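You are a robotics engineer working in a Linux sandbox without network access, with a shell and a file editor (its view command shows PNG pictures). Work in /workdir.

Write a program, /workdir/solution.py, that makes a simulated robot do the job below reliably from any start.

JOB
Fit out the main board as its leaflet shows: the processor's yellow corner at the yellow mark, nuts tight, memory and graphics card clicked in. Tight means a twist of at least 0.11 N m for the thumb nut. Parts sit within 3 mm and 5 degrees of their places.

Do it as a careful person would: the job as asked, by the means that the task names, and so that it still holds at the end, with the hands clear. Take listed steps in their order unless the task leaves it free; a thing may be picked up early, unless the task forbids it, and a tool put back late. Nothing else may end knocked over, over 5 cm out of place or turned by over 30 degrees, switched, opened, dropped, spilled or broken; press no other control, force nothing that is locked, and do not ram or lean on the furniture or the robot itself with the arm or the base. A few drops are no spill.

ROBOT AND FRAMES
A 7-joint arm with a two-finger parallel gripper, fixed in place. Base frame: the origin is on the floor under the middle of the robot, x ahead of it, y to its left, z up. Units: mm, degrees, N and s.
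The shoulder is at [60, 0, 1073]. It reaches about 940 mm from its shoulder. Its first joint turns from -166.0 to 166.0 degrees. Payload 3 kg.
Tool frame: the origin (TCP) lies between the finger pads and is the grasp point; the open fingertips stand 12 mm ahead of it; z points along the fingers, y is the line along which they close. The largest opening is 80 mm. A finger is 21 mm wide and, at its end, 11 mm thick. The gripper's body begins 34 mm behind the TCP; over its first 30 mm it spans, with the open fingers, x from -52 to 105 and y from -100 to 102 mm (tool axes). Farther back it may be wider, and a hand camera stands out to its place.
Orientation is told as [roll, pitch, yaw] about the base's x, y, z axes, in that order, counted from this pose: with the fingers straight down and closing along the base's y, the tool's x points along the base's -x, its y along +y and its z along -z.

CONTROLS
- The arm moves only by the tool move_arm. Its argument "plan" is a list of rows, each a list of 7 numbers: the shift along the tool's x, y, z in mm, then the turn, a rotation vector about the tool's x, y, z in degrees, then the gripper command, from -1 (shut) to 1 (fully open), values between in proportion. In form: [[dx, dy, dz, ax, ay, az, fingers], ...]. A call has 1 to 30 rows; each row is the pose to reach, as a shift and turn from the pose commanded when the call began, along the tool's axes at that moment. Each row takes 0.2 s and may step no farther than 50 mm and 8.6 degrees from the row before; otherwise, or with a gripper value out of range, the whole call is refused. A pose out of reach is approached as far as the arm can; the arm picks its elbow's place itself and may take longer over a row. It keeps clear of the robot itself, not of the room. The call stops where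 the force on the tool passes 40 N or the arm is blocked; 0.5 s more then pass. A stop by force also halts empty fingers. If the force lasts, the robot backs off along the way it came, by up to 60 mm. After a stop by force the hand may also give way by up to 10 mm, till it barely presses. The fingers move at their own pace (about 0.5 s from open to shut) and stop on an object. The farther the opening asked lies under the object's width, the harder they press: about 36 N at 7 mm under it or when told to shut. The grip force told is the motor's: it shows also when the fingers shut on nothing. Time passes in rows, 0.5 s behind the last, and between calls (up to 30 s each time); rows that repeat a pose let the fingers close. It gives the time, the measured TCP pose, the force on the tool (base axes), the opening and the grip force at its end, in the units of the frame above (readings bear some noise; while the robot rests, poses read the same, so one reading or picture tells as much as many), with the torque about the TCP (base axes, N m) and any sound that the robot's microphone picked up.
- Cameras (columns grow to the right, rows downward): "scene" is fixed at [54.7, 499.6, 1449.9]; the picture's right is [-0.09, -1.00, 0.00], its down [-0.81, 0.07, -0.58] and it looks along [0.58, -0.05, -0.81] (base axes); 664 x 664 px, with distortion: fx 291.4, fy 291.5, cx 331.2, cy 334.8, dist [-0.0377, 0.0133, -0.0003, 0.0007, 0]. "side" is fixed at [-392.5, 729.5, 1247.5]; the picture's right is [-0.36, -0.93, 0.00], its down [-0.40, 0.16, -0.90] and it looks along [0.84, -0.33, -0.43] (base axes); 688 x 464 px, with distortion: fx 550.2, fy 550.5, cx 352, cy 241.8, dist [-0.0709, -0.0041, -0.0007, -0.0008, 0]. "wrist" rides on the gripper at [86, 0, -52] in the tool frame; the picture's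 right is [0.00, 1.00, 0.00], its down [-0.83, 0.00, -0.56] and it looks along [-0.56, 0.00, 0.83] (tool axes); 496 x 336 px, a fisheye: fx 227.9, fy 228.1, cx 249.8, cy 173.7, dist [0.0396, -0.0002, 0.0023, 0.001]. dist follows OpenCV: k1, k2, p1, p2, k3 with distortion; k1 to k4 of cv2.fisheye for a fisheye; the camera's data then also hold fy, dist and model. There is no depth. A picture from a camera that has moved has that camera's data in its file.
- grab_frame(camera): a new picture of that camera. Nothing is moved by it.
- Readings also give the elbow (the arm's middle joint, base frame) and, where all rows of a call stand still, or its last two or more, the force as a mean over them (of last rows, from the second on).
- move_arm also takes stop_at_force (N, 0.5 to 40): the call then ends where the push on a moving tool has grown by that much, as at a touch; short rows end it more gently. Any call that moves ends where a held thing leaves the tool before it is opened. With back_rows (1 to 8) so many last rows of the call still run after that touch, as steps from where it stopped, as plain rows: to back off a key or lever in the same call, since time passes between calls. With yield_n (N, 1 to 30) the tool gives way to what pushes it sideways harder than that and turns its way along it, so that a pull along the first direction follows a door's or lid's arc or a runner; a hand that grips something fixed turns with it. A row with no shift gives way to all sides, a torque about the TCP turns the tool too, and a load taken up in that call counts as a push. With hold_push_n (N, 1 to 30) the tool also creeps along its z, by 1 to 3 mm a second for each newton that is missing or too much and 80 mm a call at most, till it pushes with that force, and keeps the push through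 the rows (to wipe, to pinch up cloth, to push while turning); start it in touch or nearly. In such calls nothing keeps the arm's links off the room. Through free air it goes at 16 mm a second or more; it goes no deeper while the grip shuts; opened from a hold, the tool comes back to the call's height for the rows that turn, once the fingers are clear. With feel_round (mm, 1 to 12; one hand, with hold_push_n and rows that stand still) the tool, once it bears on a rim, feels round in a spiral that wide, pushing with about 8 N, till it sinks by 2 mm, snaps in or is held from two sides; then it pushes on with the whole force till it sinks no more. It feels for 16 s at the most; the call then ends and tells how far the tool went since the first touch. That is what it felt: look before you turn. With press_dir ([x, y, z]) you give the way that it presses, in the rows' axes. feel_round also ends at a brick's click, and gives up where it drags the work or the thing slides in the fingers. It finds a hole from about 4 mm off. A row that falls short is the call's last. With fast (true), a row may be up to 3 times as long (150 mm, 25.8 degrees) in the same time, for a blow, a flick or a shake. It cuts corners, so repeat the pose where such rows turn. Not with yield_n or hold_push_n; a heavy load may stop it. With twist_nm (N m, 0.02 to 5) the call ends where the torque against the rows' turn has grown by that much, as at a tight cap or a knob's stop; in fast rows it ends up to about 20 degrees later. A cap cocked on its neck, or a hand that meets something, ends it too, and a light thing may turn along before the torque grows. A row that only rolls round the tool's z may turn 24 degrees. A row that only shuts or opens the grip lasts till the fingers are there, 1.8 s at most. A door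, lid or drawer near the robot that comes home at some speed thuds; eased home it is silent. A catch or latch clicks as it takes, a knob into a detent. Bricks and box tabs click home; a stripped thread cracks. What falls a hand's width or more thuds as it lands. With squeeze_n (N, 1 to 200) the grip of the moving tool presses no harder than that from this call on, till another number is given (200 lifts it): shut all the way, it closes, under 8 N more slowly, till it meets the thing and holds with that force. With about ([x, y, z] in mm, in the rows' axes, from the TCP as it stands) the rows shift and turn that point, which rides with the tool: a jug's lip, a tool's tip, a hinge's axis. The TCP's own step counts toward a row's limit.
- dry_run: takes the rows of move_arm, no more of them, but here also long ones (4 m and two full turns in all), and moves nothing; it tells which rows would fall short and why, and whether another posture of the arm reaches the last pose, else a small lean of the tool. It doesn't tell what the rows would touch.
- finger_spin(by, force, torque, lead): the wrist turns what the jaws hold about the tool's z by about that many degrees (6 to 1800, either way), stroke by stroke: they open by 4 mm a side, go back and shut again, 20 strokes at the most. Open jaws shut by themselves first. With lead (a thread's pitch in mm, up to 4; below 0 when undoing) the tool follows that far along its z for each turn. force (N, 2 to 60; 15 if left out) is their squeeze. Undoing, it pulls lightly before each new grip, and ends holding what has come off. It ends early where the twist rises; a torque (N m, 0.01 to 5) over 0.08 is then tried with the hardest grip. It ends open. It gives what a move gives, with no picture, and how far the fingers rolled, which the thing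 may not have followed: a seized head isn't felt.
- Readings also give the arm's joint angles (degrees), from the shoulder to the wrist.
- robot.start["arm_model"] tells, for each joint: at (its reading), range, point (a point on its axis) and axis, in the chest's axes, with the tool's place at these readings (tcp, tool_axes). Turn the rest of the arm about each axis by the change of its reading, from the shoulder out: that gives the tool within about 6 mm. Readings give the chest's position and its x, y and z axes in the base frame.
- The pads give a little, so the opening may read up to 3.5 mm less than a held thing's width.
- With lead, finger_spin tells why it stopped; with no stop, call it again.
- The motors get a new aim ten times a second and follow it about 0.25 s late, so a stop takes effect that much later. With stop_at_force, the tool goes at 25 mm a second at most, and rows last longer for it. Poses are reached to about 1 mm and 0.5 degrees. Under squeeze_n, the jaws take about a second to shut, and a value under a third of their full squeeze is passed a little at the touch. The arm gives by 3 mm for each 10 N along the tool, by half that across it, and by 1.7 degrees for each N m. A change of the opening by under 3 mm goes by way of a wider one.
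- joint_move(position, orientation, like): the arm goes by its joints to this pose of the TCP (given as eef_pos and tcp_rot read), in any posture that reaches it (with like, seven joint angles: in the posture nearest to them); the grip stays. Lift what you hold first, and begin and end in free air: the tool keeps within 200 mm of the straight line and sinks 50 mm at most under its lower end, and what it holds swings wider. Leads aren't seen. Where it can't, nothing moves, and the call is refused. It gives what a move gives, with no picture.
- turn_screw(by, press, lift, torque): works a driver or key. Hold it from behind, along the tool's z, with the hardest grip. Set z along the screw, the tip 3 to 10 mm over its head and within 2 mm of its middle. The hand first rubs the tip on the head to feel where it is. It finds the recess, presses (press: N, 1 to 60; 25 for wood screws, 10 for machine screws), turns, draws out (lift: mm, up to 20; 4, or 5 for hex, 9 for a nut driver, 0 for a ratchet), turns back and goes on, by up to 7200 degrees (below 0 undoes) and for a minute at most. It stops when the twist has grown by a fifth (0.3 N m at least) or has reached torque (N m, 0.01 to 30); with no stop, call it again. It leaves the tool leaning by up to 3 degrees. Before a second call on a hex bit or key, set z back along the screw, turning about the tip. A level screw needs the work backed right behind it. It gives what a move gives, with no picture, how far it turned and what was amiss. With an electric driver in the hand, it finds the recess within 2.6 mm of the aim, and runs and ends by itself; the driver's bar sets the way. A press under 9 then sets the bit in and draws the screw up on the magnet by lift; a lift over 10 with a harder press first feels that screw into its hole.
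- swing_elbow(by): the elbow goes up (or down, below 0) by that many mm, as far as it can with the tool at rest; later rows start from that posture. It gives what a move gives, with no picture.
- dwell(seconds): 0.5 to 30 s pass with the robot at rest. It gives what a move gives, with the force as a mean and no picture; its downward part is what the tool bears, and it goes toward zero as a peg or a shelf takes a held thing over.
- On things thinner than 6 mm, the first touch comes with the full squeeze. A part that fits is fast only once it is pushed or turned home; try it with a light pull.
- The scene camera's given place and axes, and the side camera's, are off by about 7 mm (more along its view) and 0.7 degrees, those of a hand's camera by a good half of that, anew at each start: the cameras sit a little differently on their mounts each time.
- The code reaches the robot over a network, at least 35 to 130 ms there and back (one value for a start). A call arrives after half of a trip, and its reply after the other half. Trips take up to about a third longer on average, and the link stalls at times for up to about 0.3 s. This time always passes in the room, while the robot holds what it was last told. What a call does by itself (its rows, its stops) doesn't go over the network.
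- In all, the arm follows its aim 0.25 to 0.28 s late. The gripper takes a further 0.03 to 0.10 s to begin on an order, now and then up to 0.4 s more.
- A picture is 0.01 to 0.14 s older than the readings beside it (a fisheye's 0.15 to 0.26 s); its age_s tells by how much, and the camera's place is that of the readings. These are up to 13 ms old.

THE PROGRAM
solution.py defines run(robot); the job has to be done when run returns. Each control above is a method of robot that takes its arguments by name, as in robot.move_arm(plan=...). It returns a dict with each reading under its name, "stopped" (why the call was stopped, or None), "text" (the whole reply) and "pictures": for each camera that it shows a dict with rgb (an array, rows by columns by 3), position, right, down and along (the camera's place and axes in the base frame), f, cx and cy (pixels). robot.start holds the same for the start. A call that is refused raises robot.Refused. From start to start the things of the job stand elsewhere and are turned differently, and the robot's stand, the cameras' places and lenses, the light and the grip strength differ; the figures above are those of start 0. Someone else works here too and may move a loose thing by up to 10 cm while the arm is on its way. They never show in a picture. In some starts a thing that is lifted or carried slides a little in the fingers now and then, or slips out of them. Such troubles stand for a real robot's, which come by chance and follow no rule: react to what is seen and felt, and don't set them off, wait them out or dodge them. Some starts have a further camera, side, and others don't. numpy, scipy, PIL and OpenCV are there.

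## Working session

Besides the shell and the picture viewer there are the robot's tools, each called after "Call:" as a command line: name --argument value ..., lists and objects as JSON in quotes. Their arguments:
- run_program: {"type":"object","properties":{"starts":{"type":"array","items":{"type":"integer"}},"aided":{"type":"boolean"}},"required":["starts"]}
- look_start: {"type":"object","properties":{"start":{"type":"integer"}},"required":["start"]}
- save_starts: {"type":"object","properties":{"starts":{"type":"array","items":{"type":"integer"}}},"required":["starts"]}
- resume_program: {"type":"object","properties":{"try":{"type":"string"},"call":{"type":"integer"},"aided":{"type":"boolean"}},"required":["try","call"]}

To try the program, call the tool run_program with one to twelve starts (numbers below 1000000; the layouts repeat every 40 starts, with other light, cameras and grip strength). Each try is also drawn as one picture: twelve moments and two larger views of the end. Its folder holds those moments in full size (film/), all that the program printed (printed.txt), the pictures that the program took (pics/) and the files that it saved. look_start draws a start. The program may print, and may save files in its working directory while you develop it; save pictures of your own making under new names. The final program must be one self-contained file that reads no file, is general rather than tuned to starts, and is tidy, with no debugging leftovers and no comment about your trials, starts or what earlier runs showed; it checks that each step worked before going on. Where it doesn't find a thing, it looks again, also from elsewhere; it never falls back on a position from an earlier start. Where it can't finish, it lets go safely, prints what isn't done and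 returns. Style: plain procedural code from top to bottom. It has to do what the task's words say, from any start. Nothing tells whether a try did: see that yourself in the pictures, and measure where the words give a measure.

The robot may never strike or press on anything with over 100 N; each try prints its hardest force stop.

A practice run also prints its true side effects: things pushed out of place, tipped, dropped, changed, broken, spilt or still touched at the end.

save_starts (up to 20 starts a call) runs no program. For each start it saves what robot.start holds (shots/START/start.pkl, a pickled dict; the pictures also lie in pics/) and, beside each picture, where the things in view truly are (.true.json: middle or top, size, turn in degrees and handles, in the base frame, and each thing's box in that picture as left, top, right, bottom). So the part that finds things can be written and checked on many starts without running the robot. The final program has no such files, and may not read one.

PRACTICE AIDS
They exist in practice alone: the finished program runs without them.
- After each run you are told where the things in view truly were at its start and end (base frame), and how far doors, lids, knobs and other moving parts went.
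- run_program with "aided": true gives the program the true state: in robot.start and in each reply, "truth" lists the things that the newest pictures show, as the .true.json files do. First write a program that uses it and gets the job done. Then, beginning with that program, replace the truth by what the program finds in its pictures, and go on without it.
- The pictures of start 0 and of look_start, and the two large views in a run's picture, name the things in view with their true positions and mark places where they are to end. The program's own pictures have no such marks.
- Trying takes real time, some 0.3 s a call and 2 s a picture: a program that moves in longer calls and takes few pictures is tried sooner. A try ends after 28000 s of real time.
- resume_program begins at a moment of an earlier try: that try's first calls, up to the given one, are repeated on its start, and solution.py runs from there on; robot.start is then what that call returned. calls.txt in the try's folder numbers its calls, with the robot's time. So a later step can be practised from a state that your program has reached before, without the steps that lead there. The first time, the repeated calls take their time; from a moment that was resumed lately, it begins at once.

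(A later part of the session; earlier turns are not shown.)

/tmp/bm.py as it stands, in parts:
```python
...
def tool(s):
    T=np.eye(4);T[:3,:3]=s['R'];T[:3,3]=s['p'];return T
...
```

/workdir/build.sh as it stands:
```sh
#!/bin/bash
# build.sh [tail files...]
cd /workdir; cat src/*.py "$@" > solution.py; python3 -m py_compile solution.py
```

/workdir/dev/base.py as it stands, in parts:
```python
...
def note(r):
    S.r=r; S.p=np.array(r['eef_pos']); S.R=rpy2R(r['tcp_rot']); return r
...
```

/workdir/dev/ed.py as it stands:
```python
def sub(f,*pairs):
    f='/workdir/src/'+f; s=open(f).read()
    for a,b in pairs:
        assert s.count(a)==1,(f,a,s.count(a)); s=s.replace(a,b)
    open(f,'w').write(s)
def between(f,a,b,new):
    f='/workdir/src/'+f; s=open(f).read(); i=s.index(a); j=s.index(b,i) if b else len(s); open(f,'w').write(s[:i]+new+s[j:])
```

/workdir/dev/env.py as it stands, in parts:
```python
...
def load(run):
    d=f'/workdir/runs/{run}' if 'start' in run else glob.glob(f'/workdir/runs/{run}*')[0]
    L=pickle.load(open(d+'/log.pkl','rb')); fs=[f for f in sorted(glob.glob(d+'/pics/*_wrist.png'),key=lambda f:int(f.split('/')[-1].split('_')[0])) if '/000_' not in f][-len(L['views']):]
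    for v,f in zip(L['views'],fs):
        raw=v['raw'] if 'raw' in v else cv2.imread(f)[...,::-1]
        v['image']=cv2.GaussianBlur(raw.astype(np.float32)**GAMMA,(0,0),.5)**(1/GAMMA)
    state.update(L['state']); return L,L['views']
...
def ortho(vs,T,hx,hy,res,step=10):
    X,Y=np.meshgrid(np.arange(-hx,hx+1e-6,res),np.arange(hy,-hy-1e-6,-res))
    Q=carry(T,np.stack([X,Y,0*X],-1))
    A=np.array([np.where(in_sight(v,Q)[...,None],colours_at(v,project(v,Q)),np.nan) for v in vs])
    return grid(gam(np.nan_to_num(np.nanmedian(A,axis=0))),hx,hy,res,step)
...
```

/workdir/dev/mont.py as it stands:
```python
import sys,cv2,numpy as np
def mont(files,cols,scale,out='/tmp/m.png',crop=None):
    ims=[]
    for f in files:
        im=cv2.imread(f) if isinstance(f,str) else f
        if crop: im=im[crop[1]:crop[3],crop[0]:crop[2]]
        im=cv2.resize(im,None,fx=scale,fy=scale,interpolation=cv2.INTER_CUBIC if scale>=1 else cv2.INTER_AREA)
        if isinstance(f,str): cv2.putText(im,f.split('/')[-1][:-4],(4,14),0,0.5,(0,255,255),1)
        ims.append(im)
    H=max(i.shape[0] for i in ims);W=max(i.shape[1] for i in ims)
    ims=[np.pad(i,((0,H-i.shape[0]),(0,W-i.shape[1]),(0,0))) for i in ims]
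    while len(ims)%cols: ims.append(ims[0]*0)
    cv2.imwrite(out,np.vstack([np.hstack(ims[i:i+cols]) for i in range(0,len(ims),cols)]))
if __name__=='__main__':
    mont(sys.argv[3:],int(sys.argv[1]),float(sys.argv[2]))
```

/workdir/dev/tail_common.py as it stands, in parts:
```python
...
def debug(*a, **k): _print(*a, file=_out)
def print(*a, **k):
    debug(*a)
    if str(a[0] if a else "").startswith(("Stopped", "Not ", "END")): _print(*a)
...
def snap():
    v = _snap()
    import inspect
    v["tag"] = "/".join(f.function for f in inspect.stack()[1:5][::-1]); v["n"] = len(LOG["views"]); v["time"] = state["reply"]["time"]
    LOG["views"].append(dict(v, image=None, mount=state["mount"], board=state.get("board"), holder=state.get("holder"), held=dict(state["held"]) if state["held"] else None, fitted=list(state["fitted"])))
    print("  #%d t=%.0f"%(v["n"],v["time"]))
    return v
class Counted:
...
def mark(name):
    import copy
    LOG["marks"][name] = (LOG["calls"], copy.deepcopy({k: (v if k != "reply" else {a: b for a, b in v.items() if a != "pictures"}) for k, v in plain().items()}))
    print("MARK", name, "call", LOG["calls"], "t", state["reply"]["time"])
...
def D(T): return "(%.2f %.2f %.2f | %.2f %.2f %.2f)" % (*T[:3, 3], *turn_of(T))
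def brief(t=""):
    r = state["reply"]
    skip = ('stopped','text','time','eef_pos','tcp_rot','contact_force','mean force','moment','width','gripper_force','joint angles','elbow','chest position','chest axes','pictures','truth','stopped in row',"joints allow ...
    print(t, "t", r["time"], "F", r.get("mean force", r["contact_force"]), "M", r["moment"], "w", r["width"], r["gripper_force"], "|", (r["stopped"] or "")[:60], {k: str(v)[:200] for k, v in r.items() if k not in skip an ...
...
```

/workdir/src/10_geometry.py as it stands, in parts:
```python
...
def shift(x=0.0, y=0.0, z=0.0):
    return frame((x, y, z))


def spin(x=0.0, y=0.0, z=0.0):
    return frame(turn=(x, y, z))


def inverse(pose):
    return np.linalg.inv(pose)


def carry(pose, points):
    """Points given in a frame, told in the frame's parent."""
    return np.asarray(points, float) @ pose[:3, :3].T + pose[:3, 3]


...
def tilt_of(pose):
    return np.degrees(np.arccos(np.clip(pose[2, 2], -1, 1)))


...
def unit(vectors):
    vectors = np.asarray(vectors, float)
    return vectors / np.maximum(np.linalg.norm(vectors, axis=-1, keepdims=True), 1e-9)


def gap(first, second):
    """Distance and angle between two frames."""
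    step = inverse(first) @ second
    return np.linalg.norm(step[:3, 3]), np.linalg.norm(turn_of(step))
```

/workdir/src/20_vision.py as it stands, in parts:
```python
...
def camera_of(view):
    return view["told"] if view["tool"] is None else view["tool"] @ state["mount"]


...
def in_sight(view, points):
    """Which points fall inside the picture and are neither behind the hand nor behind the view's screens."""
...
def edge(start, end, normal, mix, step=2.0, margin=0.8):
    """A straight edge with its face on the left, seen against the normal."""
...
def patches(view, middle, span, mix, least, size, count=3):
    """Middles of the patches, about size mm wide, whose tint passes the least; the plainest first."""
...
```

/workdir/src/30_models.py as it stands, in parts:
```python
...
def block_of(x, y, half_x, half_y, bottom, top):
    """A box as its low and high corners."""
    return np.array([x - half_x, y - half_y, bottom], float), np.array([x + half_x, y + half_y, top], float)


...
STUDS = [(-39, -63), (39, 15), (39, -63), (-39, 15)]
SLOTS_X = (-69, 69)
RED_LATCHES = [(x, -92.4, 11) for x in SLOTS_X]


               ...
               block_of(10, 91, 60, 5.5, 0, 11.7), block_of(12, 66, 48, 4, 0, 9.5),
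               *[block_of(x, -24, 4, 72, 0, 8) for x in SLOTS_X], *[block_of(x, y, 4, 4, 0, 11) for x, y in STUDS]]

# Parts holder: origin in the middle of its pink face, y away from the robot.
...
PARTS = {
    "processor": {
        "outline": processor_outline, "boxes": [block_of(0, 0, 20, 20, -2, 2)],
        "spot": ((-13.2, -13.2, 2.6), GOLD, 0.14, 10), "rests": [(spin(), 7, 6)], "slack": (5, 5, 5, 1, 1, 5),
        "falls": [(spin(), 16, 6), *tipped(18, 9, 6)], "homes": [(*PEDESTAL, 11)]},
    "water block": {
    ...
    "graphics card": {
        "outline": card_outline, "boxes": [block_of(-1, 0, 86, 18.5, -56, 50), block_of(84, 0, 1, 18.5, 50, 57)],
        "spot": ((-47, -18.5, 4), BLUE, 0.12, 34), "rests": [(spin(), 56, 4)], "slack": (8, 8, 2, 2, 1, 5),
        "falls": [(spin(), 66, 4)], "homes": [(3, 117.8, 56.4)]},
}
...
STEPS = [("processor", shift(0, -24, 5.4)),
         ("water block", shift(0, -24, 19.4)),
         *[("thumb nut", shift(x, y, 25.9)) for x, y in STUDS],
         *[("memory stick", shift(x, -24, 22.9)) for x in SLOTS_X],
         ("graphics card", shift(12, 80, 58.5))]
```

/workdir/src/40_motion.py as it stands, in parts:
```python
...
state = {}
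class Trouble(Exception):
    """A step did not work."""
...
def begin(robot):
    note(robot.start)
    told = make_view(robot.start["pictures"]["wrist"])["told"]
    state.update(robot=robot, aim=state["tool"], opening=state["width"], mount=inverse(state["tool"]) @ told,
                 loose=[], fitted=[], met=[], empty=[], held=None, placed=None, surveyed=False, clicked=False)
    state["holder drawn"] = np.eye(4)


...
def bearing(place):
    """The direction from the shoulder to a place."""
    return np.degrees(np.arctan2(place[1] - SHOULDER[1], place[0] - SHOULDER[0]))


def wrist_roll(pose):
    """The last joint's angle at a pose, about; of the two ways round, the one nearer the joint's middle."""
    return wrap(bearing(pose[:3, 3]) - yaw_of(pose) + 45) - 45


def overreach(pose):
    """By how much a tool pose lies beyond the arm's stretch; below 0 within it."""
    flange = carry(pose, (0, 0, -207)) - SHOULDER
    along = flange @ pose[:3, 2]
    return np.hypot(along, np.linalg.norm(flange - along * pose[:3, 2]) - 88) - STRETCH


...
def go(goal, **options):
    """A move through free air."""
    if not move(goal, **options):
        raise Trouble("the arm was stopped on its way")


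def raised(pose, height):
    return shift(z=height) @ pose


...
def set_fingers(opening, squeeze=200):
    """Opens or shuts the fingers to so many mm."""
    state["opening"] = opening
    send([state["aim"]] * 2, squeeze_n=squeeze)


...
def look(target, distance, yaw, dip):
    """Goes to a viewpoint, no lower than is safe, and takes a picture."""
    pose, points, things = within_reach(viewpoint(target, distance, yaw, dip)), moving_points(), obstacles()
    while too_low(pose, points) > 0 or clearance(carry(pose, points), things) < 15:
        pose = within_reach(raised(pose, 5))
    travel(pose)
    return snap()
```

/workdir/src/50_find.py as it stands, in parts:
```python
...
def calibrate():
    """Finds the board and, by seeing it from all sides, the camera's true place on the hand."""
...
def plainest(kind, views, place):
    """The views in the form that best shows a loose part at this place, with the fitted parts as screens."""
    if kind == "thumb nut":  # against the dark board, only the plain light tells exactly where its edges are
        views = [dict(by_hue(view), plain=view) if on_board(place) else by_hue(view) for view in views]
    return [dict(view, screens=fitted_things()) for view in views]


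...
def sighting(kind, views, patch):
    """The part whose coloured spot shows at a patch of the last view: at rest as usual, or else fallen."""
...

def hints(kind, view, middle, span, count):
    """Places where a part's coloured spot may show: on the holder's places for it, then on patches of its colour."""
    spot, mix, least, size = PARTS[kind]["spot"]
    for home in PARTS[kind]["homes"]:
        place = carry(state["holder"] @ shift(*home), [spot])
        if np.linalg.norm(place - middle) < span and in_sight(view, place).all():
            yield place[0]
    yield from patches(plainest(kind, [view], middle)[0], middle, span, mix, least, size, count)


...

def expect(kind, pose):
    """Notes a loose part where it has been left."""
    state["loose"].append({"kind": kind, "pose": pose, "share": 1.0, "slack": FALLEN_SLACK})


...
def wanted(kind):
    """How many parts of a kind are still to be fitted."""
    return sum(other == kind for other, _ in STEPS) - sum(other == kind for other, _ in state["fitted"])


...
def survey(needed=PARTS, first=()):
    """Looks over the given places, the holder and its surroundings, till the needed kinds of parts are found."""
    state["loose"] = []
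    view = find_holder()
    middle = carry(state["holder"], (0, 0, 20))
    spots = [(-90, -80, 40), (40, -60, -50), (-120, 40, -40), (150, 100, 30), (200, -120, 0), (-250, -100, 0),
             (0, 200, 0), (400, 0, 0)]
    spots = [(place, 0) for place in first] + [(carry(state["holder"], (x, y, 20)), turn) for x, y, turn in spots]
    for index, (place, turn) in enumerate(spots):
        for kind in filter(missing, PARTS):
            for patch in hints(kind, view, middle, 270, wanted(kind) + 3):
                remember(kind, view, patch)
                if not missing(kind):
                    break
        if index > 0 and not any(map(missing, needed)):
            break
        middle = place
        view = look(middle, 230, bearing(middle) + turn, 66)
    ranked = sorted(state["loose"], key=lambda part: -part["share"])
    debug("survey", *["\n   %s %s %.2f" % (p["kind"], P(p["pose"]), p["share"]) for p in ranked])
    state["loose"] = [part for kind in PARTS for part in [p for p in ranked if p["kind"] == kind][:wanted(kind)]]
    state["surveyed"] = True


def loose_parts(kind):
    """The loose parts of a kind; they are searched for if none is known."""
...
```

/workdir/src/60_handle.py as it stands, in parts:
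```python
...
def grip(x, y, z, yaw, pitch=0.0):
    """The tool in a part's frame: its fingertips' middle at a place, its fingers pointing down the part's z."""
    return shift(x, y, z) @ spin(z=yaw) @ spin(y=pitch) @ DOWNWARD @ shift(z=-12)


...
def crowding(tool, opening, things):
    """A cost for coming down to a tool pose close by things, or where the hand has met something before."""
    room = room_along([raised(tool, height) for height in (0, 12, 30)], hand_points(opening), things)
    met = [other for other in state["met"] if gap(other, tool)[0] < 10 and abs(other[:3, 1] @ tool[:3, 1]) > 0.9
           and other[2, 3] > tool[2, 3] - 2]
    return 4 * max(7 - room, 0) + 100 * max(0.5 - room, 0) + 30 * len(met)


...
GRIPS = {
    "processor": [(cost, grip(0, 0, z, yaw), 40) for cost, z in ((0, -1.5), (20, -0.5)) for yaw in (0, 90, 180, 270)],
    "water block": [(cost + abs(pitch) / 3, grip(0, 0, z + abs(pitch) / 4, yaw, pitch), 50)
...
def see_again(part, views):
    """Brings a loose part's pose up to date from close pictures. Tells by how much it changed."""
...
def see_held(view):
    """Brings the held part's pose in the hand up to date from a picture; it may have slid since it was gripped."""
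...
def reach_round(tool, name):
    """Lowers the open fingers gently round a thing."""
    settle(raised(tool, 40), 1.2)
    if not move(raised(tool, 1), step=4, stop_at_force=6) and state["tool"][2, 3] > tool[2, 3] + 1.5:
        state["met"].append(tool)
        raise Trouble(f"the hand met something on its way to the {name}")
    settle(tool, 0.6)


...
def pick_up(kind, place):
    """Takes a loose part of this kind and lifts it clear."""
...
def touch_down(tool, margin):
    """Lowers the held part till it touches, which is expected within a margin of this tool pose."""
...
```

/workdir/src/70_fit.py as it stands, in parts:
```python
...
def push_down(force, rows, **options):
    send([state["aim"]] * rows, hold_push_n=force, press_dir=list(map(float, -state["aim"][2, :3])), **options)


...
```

```bash
cd /workdir; cat > /tmp/e.py <<'E'
exec(open('/workdir/dev/ed.py').read())
sub('30_models.py',
('''               *[block_of(x, -24, 4, 72, 0, 8) for x in SLOTS_X], *[block_of(x, y, 4, 4, 0, 11) for x, y in STUDS]]
''','''               block_of(0, -81, 30, 3, 0, 5.5), block_of(0, 36, 8, 8, 0, 4), block_of(0, -24, 20, 20, 0, 3),
               *[block_of(x, y - 24, 4, 4, 0, 6) for x in (-20, 20) for y in (-20, 20)],
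               *[block_of(x, -24, 4, 72, 0, 8) for x in SLOTS_X],
               *[block_of(x, y, 4.3, 4.5, 0, 13) for x in SLOTS_X for y in (-92.4, 44.4)],
               *[block_of(x, y, half, half, 0, top) for x, y in STUDS for half, top in ((4.5, 11), (1.5, 23))]]
'''),
('''RED_LATCHES = [(x, -92.4, 11) for x in SLOTS_X]
''','''LOOKALIKES = {"memory stick": [(x, -92.4, 11) for x in SLOTS_X],  # the red latches; the yellow mark and the gold rings
              "processor": [(-28.5, -52.6, 0), *[(x, y, 2) for x in (-96, 96) for y in (-96, 96)]]}
'''),
('''        "outline": card_outline, "boxes": [block_of(-1, 0, 86, 18.5, -56, 50), block_of(84, 0, 1, 18.5, 50, 57)],
''','''        "outline": card_outline,
        "boxes": [block_of(-1, 0, 86, 18.5, -46, 50), block_of(84, 0, 1, 18.5, 50, 57), block_of(0, -14, 49, 1, -56, -46)],
'''),
('''"falls": [(spin(), 66, 4)], "homes": [(3, 117.8, 56.4)]},''',
'''"falls": [(spin(x=-tilt), height, 4) for tilt, height in
                  ((0, 66), (-25, 57), (20, 51), (45, 46), (60, 39), (75, 30), (90, 18.5))],
        "homes": [(3, 117.8, 56.4)]},'''))
between('50_find.py','def hints(','def expect(','''def hints(kind, view, middle, span):
    """Places where a part's coloured spot may show: on the holder's places for it, then on patches of its colour."""
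    spot, mix, least, size = PARTS[kind]["spot"]
    for home in PARTS[kind]["homes"]:
        place = carry(state["holder"] @ shift(*home), [spot])
        if np.linalg.norm(place - middle) < span and in_sight(view, place).all():
            yield place[0]
    found = patches(plainest(kind, [view], middle)[0], middle, span, mix, least, size, 16)
    yield from [patch for patch in found if not explained(kind, view, patch)][:wanted(kind) + 4]


def explained(kind, view, patch):
    """Tells whether a patch shows a fitted part, a thing of like colour, or a place that has been found empty."""
    eye, spot = camera_of(view)[:3, 3], PARTS[kind]["spot"][0]
    places = [carry(state["board"] @ place, spot) for other, place in state["fitted"] if other == kind]
    places += [carry(state["board"], place) for place in LOOKALIKES.get(kind, ())]
    places += [place for other, place in state["empty"] if other == kind]
    if kind == "processor":
        places += [part["pose"][:3, 3] for part in state["loose"] if part["kind"] == "thumb nut" and part["share"] > 0.72]
    return any(np.linalg.norm(np.cross(place - eye, unit(patch - eye))) < 9 for place in places)


def remember(kind, view, patch):
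    """Notes the loose part that shows at a patch, unless it is known better."""
    seen = sighting(kind, [view], patch)
    same = [part for part in state["loose"] if part["kind"] == kind and gap(part["pose"], seen["pose"])[0] < 14]
    if seen["share"] > 0.47 and not same:
        state["loose"].append(seen)
    elif same and seen["share"] > same[0]["share"]:
        same[0].update(seen)


''')
sub('50_find.py',
('''    spots = [(-90, -80, 40), (40, -60, -50), (-120, 40, -40), (150, 100, 30), (200, -120, 0), (-250, -100, 0),
             (0, 200, 0), (400, 0, 0)]
    spots = [(place, 0) for place in first] + [(carry(state["holder"], (x, y, 20)), turn) for x, y, turn in spots]
''','''    spots = [(-90, -80, 40), (40, -60, -50), (-120, 40, -40), (150, 100, 30), (200, -120, 0), (-250, -100, 0),
             (0, 200, 0), (400, 0, 0)]
    spots = [(place, 0) for place in first] + [(carry(state["holder"], (x, y, 20)), turn) for x, y, turn in spots]
    spots += [(state["board"][:3, 3], turn) for turn in (-60, 60, 150)]
'''),
('''        for kind in filter(missing, PARTS):
            for patch in hints(kind, view, middle, 270, wanted(kind) + 3):
''','''        for kind in filter(missing, reversed(PARTS)):
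            for patch in hints(kind, view, middle, 270):
'''),
('''        if index > 0 and not any(map(missing, needed)):
            break
''','''        if place is None or (index > 0 and not any(map(missing, needed))):
            break
'''),
('in enumerate(spots):','in enumerate([*spots, (None, 0)]):'))
sub('60_handle.py',
('''    met = [other for other in state["met"] if gap(other, tool)[0] < 10 and abs(other[:3, 1] @ tool[:3, 1]) > 0.9
           and other[2, 3] > tool[2, 3] - 2]
    return 4 * max(7 - room, 0) + 100 * max(0.5 - room, 0) + 30 * len(met)
''','''    met = [30 + 30 * (opening > wide - 2) for other, wide in state["met"]
           if gap(other, tool)[0] < 10 and abs(other[:3, 1] @ tool[:3, 1]) > 0.9 and other[2, 3] > tool[2, 3] - 2]
    return 4 * max(7 - room, 0) + 100 * max(0.5 - room, 0) + sum(met)
'''),
('''        state["met"].append(tool)
        raise Trouble(f"the hand met''','''        state["met"].append((tool, state["opening"]))
        raise Trouble(f"the hand met'''),
('''[(cost, grip(0, 0, z, yaw), 40) for cost, z in ((0, -1.5), (20, -0.5)) for yaw in (0, 90, 180, 270)],''',
 '''[(cost, grip(0, 0, z, yaw), 40) for cost, z in ((0, -3.5), (25, -2), (45, -1)) for yaw in (0, 90, 180, 270)],'''))
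sub('65_drag.py',('state["met"].append(tool)','state["met"].append((tool, opening))'))
E
python3 /tmp/e.py; grep -n RED_LATCHES src/*; cat > dev/t_card.py <<'E'

def true(name="graphics card"):
    for cam in ("scene", "side", "wrist"):
        try:
            for t in state["robot"].grab_frame(camera=cam)["truth"]:
                if t["name"] == name: debug("   TRUE", cam, {k: v for k, v in t.items() if k in ("centre", "yaw", "tilt", "size")}); return
        except Exception as e: debug("no", cam, e)
def weigh(t):
    note(state["robot"].dwell(seconds=1.5)); brief(t)
def trial(robot):
    robot = Counted(robot); begin(robot); home = state["tool"]
    calibrate(); survey(); mark("surveyed")
    part = loose_parts("graphics card")[0]
    debug("card in holder", D(inverse(state["holder"]) @ part["pose"]))
    if tilt_of(part["pose"]) > 10:
        m = part["pose"][:3, 3]
        vs = [look(m, d, bearing(m) + t, dip) for t, d, dip in ((-50, 170, 50), (50, 170, 50), (0, 170, 45), (-90, 170, 45), (90, 170, 45))]
        see_again(part, vs); true()
        debug("card in holder", D(inverse(state["holder"]) @ part["pose"]))
        return
    weigh("empty")
    pick_up(*STEPS[-1]); go(raised(state["aim"], 30), rest=2); weigh("held"); debug(D(state["held"]["pose"]), D(state["tool"]))
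    see_held(snap())
    for k in range(3):
        pose = state["holder"] @ shift(0, 195, -9 + 49.5) @ spin(z=180) @ spin(x=-17.7)
        if k == 0:
            hold_ = state["held"]["pose"]
            debug("roll", wrist_roll(pose @ inverse(hold_)), overreach(pose @ inverse(hold_)))
            if abs(wrist_roll(pose @ inverse(hold_)) + 45) > 150: pose = state["holder"] @ shift(0, 185, -9 + 49.5) @ spin(x=-17.7)
        else: pose = last
        last = pose
        touch_down(pose @ inverse(state["held"]["pose"]), 6)
        for f in (4, 7): push_down(f, 5); brief("push " + D(inverse(pose) @ state["tool"] @ state["held"]["pose"]))
        held = state["held"]; set_fingers(41); weigh("open 41"); true(); set_fingers(50); weigh("open 50"); true(); snap()
        set_fingers(70); weigh("open 70"); true(); snap()
        set_fingers(0, squeeze=10); set_fingers(0); weigh("shut"); true()
        break
E
./build.sh dev/tail_common.py dev/t_card.py
```

```text
(no output)
```

Call:
run_program --starts '[33,38,1]' --aided true

```text
start 33: the program ran to its end; ended at 96 s after 54 calls; force stops 0; side effects: mb gpu is still touched; picture: runs/025_start33/film.png
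truly, at the start (base frame, mm): main board middle [563.0, 262.0, 765.0], turned 1.0 degrees; processor middle [308.0, 386.0, 760.0], turned -47.0 degrees; water block middle [385.0, 479.0, 767.0], turned -47.0 degrees; thumb nut middle [203.0, 462.0, 762.0], turned 62.0 degrees; thumb nut middle [182.0, 575.0, 753.0], turned 45.0 degrees; thumb nut middle [234.0, 433.0, 762.0], turned 48.0 degrees; thumb nut middle [257.0, 459.0, 762.0], turned 51.0 degrees; memory stick middle [283.0, 580.0, 769.0], turned -47.0 degrees; memory stick middle [317.0, 544.0, 769.0], turned -47.0 degrees; graphics card middle [439.0, 593.0, 805.0], turned -47.0 degrees; keycap middle [626.0, 57.0, 746.0], turned -50.0 degrees; keycap middle [665.0, 95.0, 746.0], turned -39.0 degrees; keycap middle [663.0, 20.0, 746.0], turned -42.0 degrees; keycap middle [702.0, 59.0, 746.0], turned -45.0 degrees; keycap middle [704.0, 134.0, 746.0], turned -50.0 degrees; keycap middle [741.0, 98.0, 746.0], turned -42.0 degrees
truly, at the end (base frame, mm): main board middle [563.0, 262.0, 765.0], turned 1.0 degrees; processor middle [308.0, 386.0, 760.0], turned -47.0 degrees; water block middle [385.0, 479.0, 767.0], turned -47.0 degrees; thumb nut middle [203.0, 462.0, 762.0], turned 62.0 degrees; thumb nut middle [182.0, 575.0, 753.0], turned 45.0 degrees; thumb nut middle [234.0, 433.0, 762.0], turned 48.0 degrees; thumb nut middle [257.0, 459.0, 762.0], turned 51.0 degrees; memory stick middle [283.0, 580.0, 769.0], turned -47.0 degrees; memory stick middle [317.0, 544.0, 769.0], turned -47.0 degrees; graphics card middle [498.0, 647.0, 789.0], turned 133.0 degrees; glue stick middle [396.0, 771.0, 788.0], turned -45.0 degrees; leaflet middle [678.0, 641.0, 873.0], turned -48.0 degrees; parts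 holder middle [354.0, 512.0, 759.0], turned -47.0 degrees; cotton bud pot middle [453.0, 849.0, 787.0], turned -45.0 degrees; penetrating oil can middle [527.0, 930.0, 821.0], turned -45.0 degrees; lid middle [527.0, 930.0, 893.0], turned -45.0 degrees
END real 81 cpu 8 {'grab_frame': (18, 28), 'move_arm': (30, 40), 'dwell': (6, 6)} fitted 0

start 38: the program ran to its end; ended at 163 s after 32 calls; force stops 0; side effects: none; picture: runs/025_start38/film.png
truly, at the start (base frame, mm): main board middle [457.0, 367.0, 765.0], turned -127.0 degrees; processor middle [248.0, 506.0, 760.0], turned -48.0 degrees; water block middle [369.0, 617.0, 764.0], turned -107.0 degrees; thumb nut middle [93.0, 661.0, 753.0], turned 164.0 degrees; thumb nut middle [159.0, 593.0, 762.0], turned -48.0 degrees; thumb nut middle [124.0, 562.0, 748.0], turned -47.0 degrees; thumb nut middle [207.0, 539.0, 762.0], turned -48.0 degrees; memory stick middle [228.0, 701.0, 769.0], turned -48.0 degrees; memory stick middle [261.0, 664.0, 769.0], turned -48.0 degrees; graphics card middle [483.0, 762.0, 758.0], turned -56.0 degrees; parts holder middle [297.0, 631.0, 759.0], turned -48.0 degrees; keycap middle [591.0, 163.0, 746.0], turned -50.0 degrees; keycap middle [630.0, 202.0, 746.0], turned -39.0 degrees; keycap middle [669.0, 240.0, 746.0], turned -50.0 degrees
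truly, at the end (base frame, mm): main board middle [457.0, 367.0, 765.0], turned -127.0 degrees; processor middle [248.0, 506.0, 760.0], turned -48.0 degrees; water block middle [369.0, 617.0, 764.0], turned -107.0 degrees; thumb nut middle [93.0, 661.0, 753.0], turned 164.0 degrees; thumb nut middle [159.0, 593.0, 762.0], turned -48.0 degrees; thumb nut middle [124.0, 562.0, 748.0], turned -47.0 degrees; thumb nut middle [207.0, 539.0, 762.0], turned -48.0 degrees; memory stick middle [228.0, 701.0, 769.0], turned -48.0 degrees; memory stick middle [261.0, 664.0, 769.0], turned -48.0 degrees; graphics card middle [483.0, 762.0, 758.0], turned -56.0 degrees; parts holder middle [297.0, 631.0, 759.0], turned -48.0 degrees; leaflet middle [697.0, 730.0, 873.0], turned -55.0 degrees; glue stick middle [361.0, 877.0, 788.0], turned -45.0 degrees; cotton bud pot middle [417.0, 955.0, 787.0], turned -45.0 degrees; penetrating oil can middle [491.0, 1036.0, 821.0], turned -45.0 degrees; lid middle [491.0, 1036.0, 893.0], turned -45.0 degrees
END real 192 cpu 116 {'grab_frame': (17, 28), 'move_arm': (15, 48)} fitted 0

start 1: the program ran to its end; ended at 140 s after 36 calls; force stops 0; side effects: none; picture: runs/025_start1/film.png
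truly, at the start (base frame, mm): main board middle [525.0, 299.0, 765.0], turned -58.0 degrees; processor middle [306.0, 414.0, 760.0], turned -46.0 degrees; water block middle [383.0, 448.0, 762.0], turned 44.0 degrees; thumb nut middle [55.0, 562.0, 753.0], turned 110.0 degrees; thumb nut middle [92.0, 538.0, 753.0], turned -68.0 degrees; thumb nut middle [238.0, 374.0, 753.0], turned -33.0 degrees; thumb nut middle [212.0, 401.0, 753.0], turned 25.0 degrees; memory stick middle [281.0, 607.0, 769.0], turned -46.0 degrees; memory stick middle [315.0, 572.0, 769.0], turned -46.0 degrees; graphics card middle [362.0, 563.0, 789.0], turned 47.0 degrees; parts holder middle [352.0, 540.0, 759.0], turned -46.0 degrees
truly, at the end (base frame, mm): main board middle [525.0, 299.0, 765.0], turned -58.0 degrees; processor middle [306.0, 414.0, 760.0], turned -46.0 degrees; water block middle [383.0, 448.0, 762.0], turned 44.0 degrees; thumb nut middle [55.0, 562.0, 753.0], turned 110.0 degrees; thumb nut middle [92.0, 538.0, 753.0], turned -68.0 degrees; thumb nut middle [238.0, 374.0, 753.0], turned -33.0 degrees; thumb nut middle [212.0, 401.0, 753.0], turned 25.0 degrees; memory stick middle [281.0, 607.0, 769.0], turned -46.0 degrees; memory stick middle [315.0, 572.0, 769.0], turned -46.0 degrees; graphics card middle [362.0, 563.0, 789.0], turned 47.0 degrees; parts holder middle [352.0, 540.0, 759.0], turned -46.0 degrees; glue stick middle [361.0, 806.0, 788.0], turned -45.0 degrees; leaflet middle [657.0, 696.0, 873.0], turned -51.0 degrees; cotton bud pot middle [417.0, 884.0, 787.0], turned -45.0 degrees; arcade stick case middle [37.0, 759.0, 786.0], turned -45.0 degrees; lid middle [491.0, 965.0, 893.0], turned -45.0 degrees
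END real 153 cpu 81 {'grab_frame': (19, 29), 'move_arm': (17, 42)} fitted 0
```

```bash
cd /workdir; for s in 33 38 1; do grep -v '^  #' runs/025_start$s/log.txt | cut -c1-200; echo; done; python3 dev/mont.py 3 1.3 $(ls runs/025_start38/pics/*wrist.png | tail -6) $(ls runs/025_start1/pics/*wrist.png | tail -6)
```

```text
calibrated (562.87 262.18 767.44 | yaw 0.67 tilt 0.00) [ 79.89  -0.34 -42.92]
holder (354.50 513.10 749.00 | yaw -46.68 tilt 0.00) 0.54
survey 
   water block (385.44 479.15 766.80 | yaw -46.73 tilt 0.16) 0.92 
   thumb nut (255.67 461.63 762.01 | yaw 180.00 tilt 180.00) 0.90 
   thumb nut (234.46 433.61 762.01 | yaw -0.00 tilt 0.01) 0.89 
   thumb nut (181.86 574.78 753.00 | yaw -0.00 tilt 0.01) 0.88 
   memory stick (317.16 544.31 769.46 | yaw -46.55 tilt 0.02) 0.87 
   processor (307.96 386.53 765.12 | yaw -47.09 tilt 0.04) 0.86 
   graphics card (440.40 593.63 805.08 | yaw -46.86 tilt 0.76) 0.85 
   thumb nut (203.50 462.25 762.01 | yaw -0.00 tilt 0.00) 0.81 
   memory stick (282.48 580.36 769.51 | yaw -46.54 tilt 0.02) 0.74
MARK surveyed call 16 t 32.9
card in holder (0.35 117.74 56.08 | 0.75 -0.13 -0.19)
empty t 35.2 F [-0.12, -0.08, -0.28] M [0.02, 0.02, 0.0] w 80.0 0.1 |  
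see graphics card (440.18 592.71 805.29 | yaw -46.76 tilt 0.15) [0.93] 
grasp graphics card 6 (-8.00 0.00 36.00 | 0.00 180.00 0.00) w 37 49 tool (434.66 598.45 841.29 | yaw -46.76 tilt 0.15)
see graphics card (440.05 592.59 805.55 | yaw -46.75 tilt 0.31) [0.92] 
shut t 56.5 F [0.38, 0.14, -0.04] M [-0.06, -0.01, -0.03] w 36.9 41.4 |  
held t 61.8 F [-0.07, -0.15, -4.16] M [0.02, 0.01, 0.03] w 36.9 41.3 |  
(-7.92 0.35 35.80 | 0.09 179.70 -0.30) (434.20 599.40 897.40 | -71.36 -164.89 -0.39)
held (-0.06 0.02 -0.10 | 0.01 0.12 0.04) 0.77
roll -77.70361887503981 -76.65990201939792
touch down (-1.08 -1.07 -3.42 | 0.12 -0.42 0.20) t 74.5 F [-0.9, -0.3, -2.9] M [0.04, -0.01, 0.01] w 36.6 41.5 | stopped in row 5: the force on the tool changed by as much a 
push (0.79 -0.72 3.37 | -0.42 -0.45 -0.10) t 76.1 F [-0.49, -0.33, -0.35] M [0.15, -0.06, 0.03] w 36.6 41.2 |  
push (0.86 -0.71 3.39 | -0.52 -0.45 -0.10) t 77.7 F [-0.79, -0.9, 2.39] M [0.17, -0.09, 0.03] w 36.6 40.9 |  
open 41 t 82.1 F [-0.01, -0.02, -0.11] M [0.01, -0.02, -0.02] w 40.8 0.1 |  
   TRUE scene {'centre': [499.0, 647.0, 789.0], 'size': [172.0, 37.0, 112.0], 'yaw': 133.0, 'tilt': 19}
open 50 t 85.6 F [0.15, -0.16, 0.06] M [0.01, -0.02, 0.0] w 49.8 0.2 |  
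   TRUE scene {'centre': [499.0, 647.0, 789.0], 'size': [172.0, 37.0, 112.0], 'yaw': 133.0, 'tilt': 19}
open 70 t 89.2 F [0.11, -0.17, 0.09] M [0.0, -0.03, 0.01] w 69.7 0.1 |  
   TRUE scene {'centre': [499.0, 647.0, 789.0], 'size': [172.0, 37.0, 112.0], 'yaw': 133.0, 'tilt': 19}
shut t 96.0 F [0.21, -0.01, 0.14] M [0.0, 0.01, 0.01] w 36.8 40.9 |  
   TRUE scene {'centre': [498.0, 647.0, 789.0], 'size': [172.0, 37.0, 112.0], 'yaw': 133.0, 'tilt': 19}
END real 81 cpu 8 {'grab_frame': (18, 28), 'move_arm': (30, 40), 'dwell': (6, 6)} fitted 0

calibrated (457.35 367.44 767.37 | yaw -127.14 tilt 0.00) [ 81.48  -0.99 -49.07]
holder (296.98 631.89 748.99 | yaw -47.80 tilt 0.00) 0.53
survey 
   memory stick (260.16 663.54 769.55 | yaw -48.08 tilt 0.02) 0.93 
   thumb nut (207.43 538.94 762.03 | yaw -0.00 tilt 0.03) 0.90 
   thumb nut (157.01 594.10 768.04 | yaw 39.86 tilt 23.02) 0.89 
   processor (248.29 505.95 761.83 | yaw -48.25 tilt 0.06) 0.84 
   memory stick (226.76 700.64 769.55 | yaw -47.82 tilt 0.01) 0.79 
   water block (369.11 617.43 764.23 | yaw 73.19 tilt 6.01) 0.79 
   thumb nut (89.72 662.11 752.98 | yaw -180.00 tilt 179.99) 0.78 
   thumb nut (125.84 561.07 751.37 | yaw 115.88 tilt 119.06) 0.73 
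   graphics card (485.57 762.71 758.22 | yaw 42.30 tilt 90.02) 0.67 
   graphics card (490.69 770.20 778.48 | yaw -41.27 tilt 60.53) 0.50 
   graphics card (509.49 458.99 823.51 | yaw 44.71 tilt 0.45) 0.49 
   graphics card (502.95 471.97 834.01 | yaw 46.86 tilt 1.30) 0.48 
   thumb nut (441.30 398.35 780.19 | yaw 40.17 tilt 30.53) 0.48 
   graphics card (378.05 464.79 817.88 | yaw 56.21 tilt 23.60) 0.47
MARK surveyed call 20 t 119.1
card in holder (29.77 227.58 9.22 | -89.83 6.86 -6.65)
see graphics card (484.32 761.73 758.61 | yaw 137.86 tilt 90.30) [0.57, 0.55] fallen
   TRUE scene {'centre': [483.0, 762.0, 758.0], 'size': [172.0, 37.0, 112.0], 'yaw': -56.0, 'tilt': 90}
card in holder (29.66 226.00 9.61 | -90.13 6.54 -6.62)
END real 192 cpu 116 {'grab_frame': (17, 28), 'move_arm': (15, 48)} fitted 0

calibrated (525.36 298.68 767.31 | yaw -58.26 tilt 0.00) [ 86.35   0.45 -55.28]
holder (353.23 539.47 748.99 | yaw -46.66 tilt 0.00) 0.6
survey 
   thumb nut (50.88 565.02 748.02 | yaw -117.53 tilt 89.99) 0.92 
   thumb nut (92.10 538.08 753.01 | yaw 0.00 tilt 0.03) 0.89 
   memory stick (282.25 607.17 769.48 | yaw -46.41 tilt 0.01) 0.87 
   thumb nut (210.95 400.49 753.01 | yaw 180.00 tilt 179.99) 0.83 
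   processor (305.44 413.80 762.37 | yaw -46.67 tilt 0.11) 0.80 
   water block (383.58 447.15 761.87 | yaw -136.49 tilt 3.71) 0.80 
   graphics card (363.99 564.16 787.11 | yaw 45.85 tilt 57.50) 0.77 
   thumb nut (237.26 373.26 752.99 | yaw 0.00 tilt 0.00) 0.72 
   memory stick (294.72 542.86 765.39 | yaw -155.75 tilt 89.32) 0.70
MARK surveyed call 24 t 102.4
card in holder (-10.57 24.77 38.12 | -43.66 -46.49 84.20)
see graphics card (362.28 563.55 789.41 | yaw 46.52 tilt 57.50) [0.62, 0.6] fallen
   TRUE scene {'centre': [362.0, 563.0, 789.0], 'size': [172.0, 37.0, 112.0], 'yaw': 47.0, 'tilt': 58}
card in holder (-11.30 23.11 40.41 | -44.09 -46.11 84.34)
END real 153 cpu 81 {'grab_frame': (19, 29), 'move_arm': (17, 42)} fitted 0
```

View /tmp/m.png

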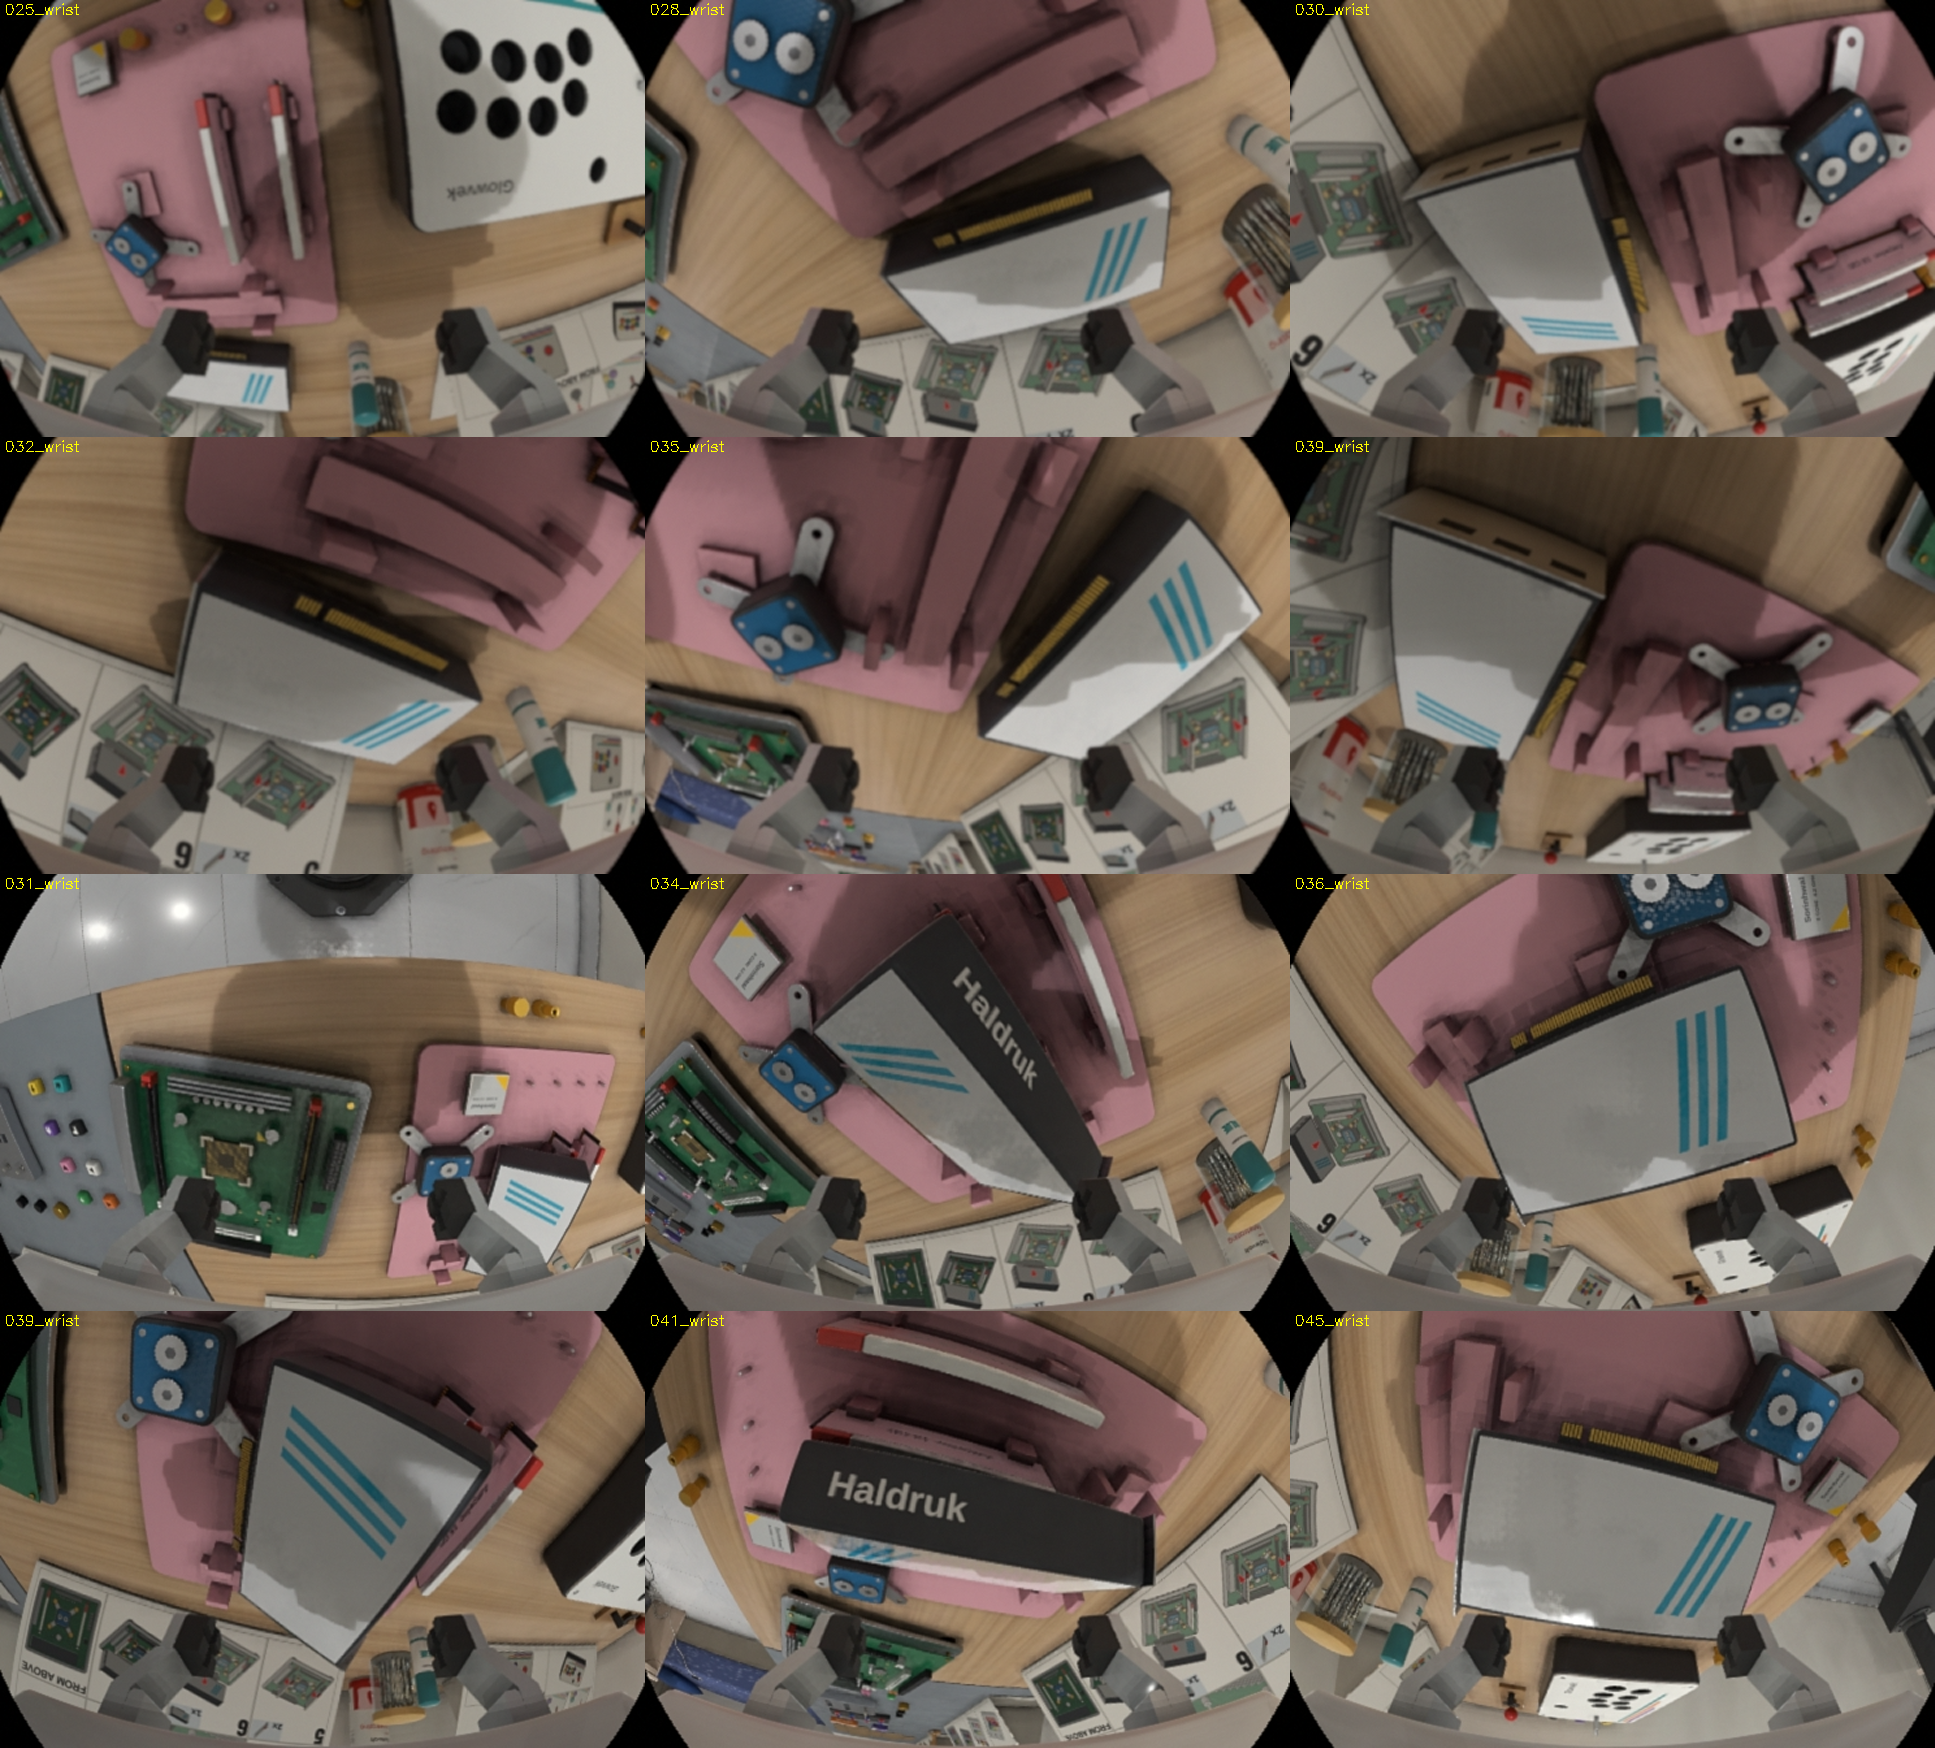

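```bash
cd /workdir
cat > /tmp/a.py <<'E'
exec(open('/workdir/dev/env.py').read())
import json
L,V=load('025_start38')
print(len(V),[v['tag'][-20:] for v in V])
s=pickle.load(open('shots/38/start.pkl','rb'))
for j in s['arm_model']['joints'] if 'joints' in s['arm_model'] else [s['arm_model']]: print(j)
for c in ('scene','side','wrist'):
  for x in json.load(open(f'shots/38/pics/000_{c}.true.json'))['things']:
    if x['name'] in('leaflet','arcade stick case','glue stick'): print(x)
E
python3 /tmp/a.py; ls runs/025_start38/pics; cat runs/025_start38/pics/039_wrist.true.json 2>/dev/null | head -c 1500
```

```text
14 ['rate/find_board/look', 'trial/calibrate/look', 'trial/calibrate/look', 'trial/calibrate/look', 'trial/calibrate/look', 'vey/find_holder/look', 'un/trial/survey/look', 'un/trial/survey/look', 'un/trial/survey/look', 'dule>/run/trial/look', 'dule>/run/trial/look', 'dule>/run/trial/look', 'dule>/run/trial/look', 'dule>/run/trial/look']
{'at': [54.44, -0.45, 0.11, 127.95, 0.0, 52.5, 54.55], 'range': [[-164.0, 164.0], [-99.0, 99.0], [-164.0, 164.0], [6.0, 174.0], [-164.0, 164.0], [-33.0, 179.0], [-209.0, 119.0]], 'point': [[60.0, 0.0, 0.0], [60.0, 0.0, 0.0], [58.5, -2.0, 316.0], [106.4, 65.2, 316.6], [312.2, 354.3, 148.4], [312.2, 354.3, 148.4], [363.2, 426.0, 41.4]], 'axis': [[0.0, 0.0, 1.0], [-0.8135, 0.5815, 0.0], [-0.0046, -0.0065, 1.0], [-0.8147, 0.5799, 0.0], [0.4601, 0.6464, -0.6087], [-0.8147, 0.5799, -0.0001], [0.0001, 0.0, -1.0]], 'slides': [False, False, False, False, False, False, False], 'tcp': [363.2, 426.0, -58.6], 'tool_axes': [[-1.0, -0.0001, -0.0001], [-0.0001, 1.0, 0.0], [0.0001, 0.0, -1.0]]}
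000_scene.json
000_scene.png
000_side.json
000_side.png
000_wrist.json
000_wrist.png
001_scene.json
001_scene.png
003_wrist.json
003_wrist.png
006_wrist.json
006_wrist.png
008_wrist.json
008_wrist.png
011_wrist.json
011_wrist.png
013_wrist.json
013_wrist.png
014_scene.json
014_scene.png
016_wrist.json
016_wrist.png
019_wrist.json
019_wrist.png
022_wrist.json
022_wrist.png
025_wrist.json
025_wrist.png
028_wrist.json
028_wrist.png
030_wrist.json
030_wrist.png
032_wrist.json
032_wrist.png
035_wrist.json
035_wrist.png
039_wrist.json
039_wrist.png
040_scene.json
040_scene.png
```

```bash
cd /workdir; cat > /tmp/a.py <<'E'
exec(open('/workdir/dev/env.py').read())
L,V=load('025_start38')
H=state['holder']; vs=V[9:]
ims=[ortho(vs,H@shift(0,120,z),130,60,0.3) for z in (0,11,30)]
ims+=[ortho(vs[1:2],H@shift(100,270,-9),130,60,0.3),ortho(vs[4:5],H@shift(100,270,-9),130,60,0.3),ortho(vs,H@shift(40,10,6),130,60,0.3)]
mont(ims,2,1)
card=state['loose'][-1]; print(card['kind'],D(inverse(H)@card['pose']), carry(inverse(H)@card['pose'],[(84,18.5,57),(-87,18.5,50),(84,18.5,-46)]))
E
python3 /tmp/a.py
```

```text
graphics card (29.66 226.00 9.61 | -90.13 6.54 -6.62) [[121.07 270.06  -9.08]
 [-49.12 288.04  -9.26]
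 [106.07 168.16  -8.54]]
```

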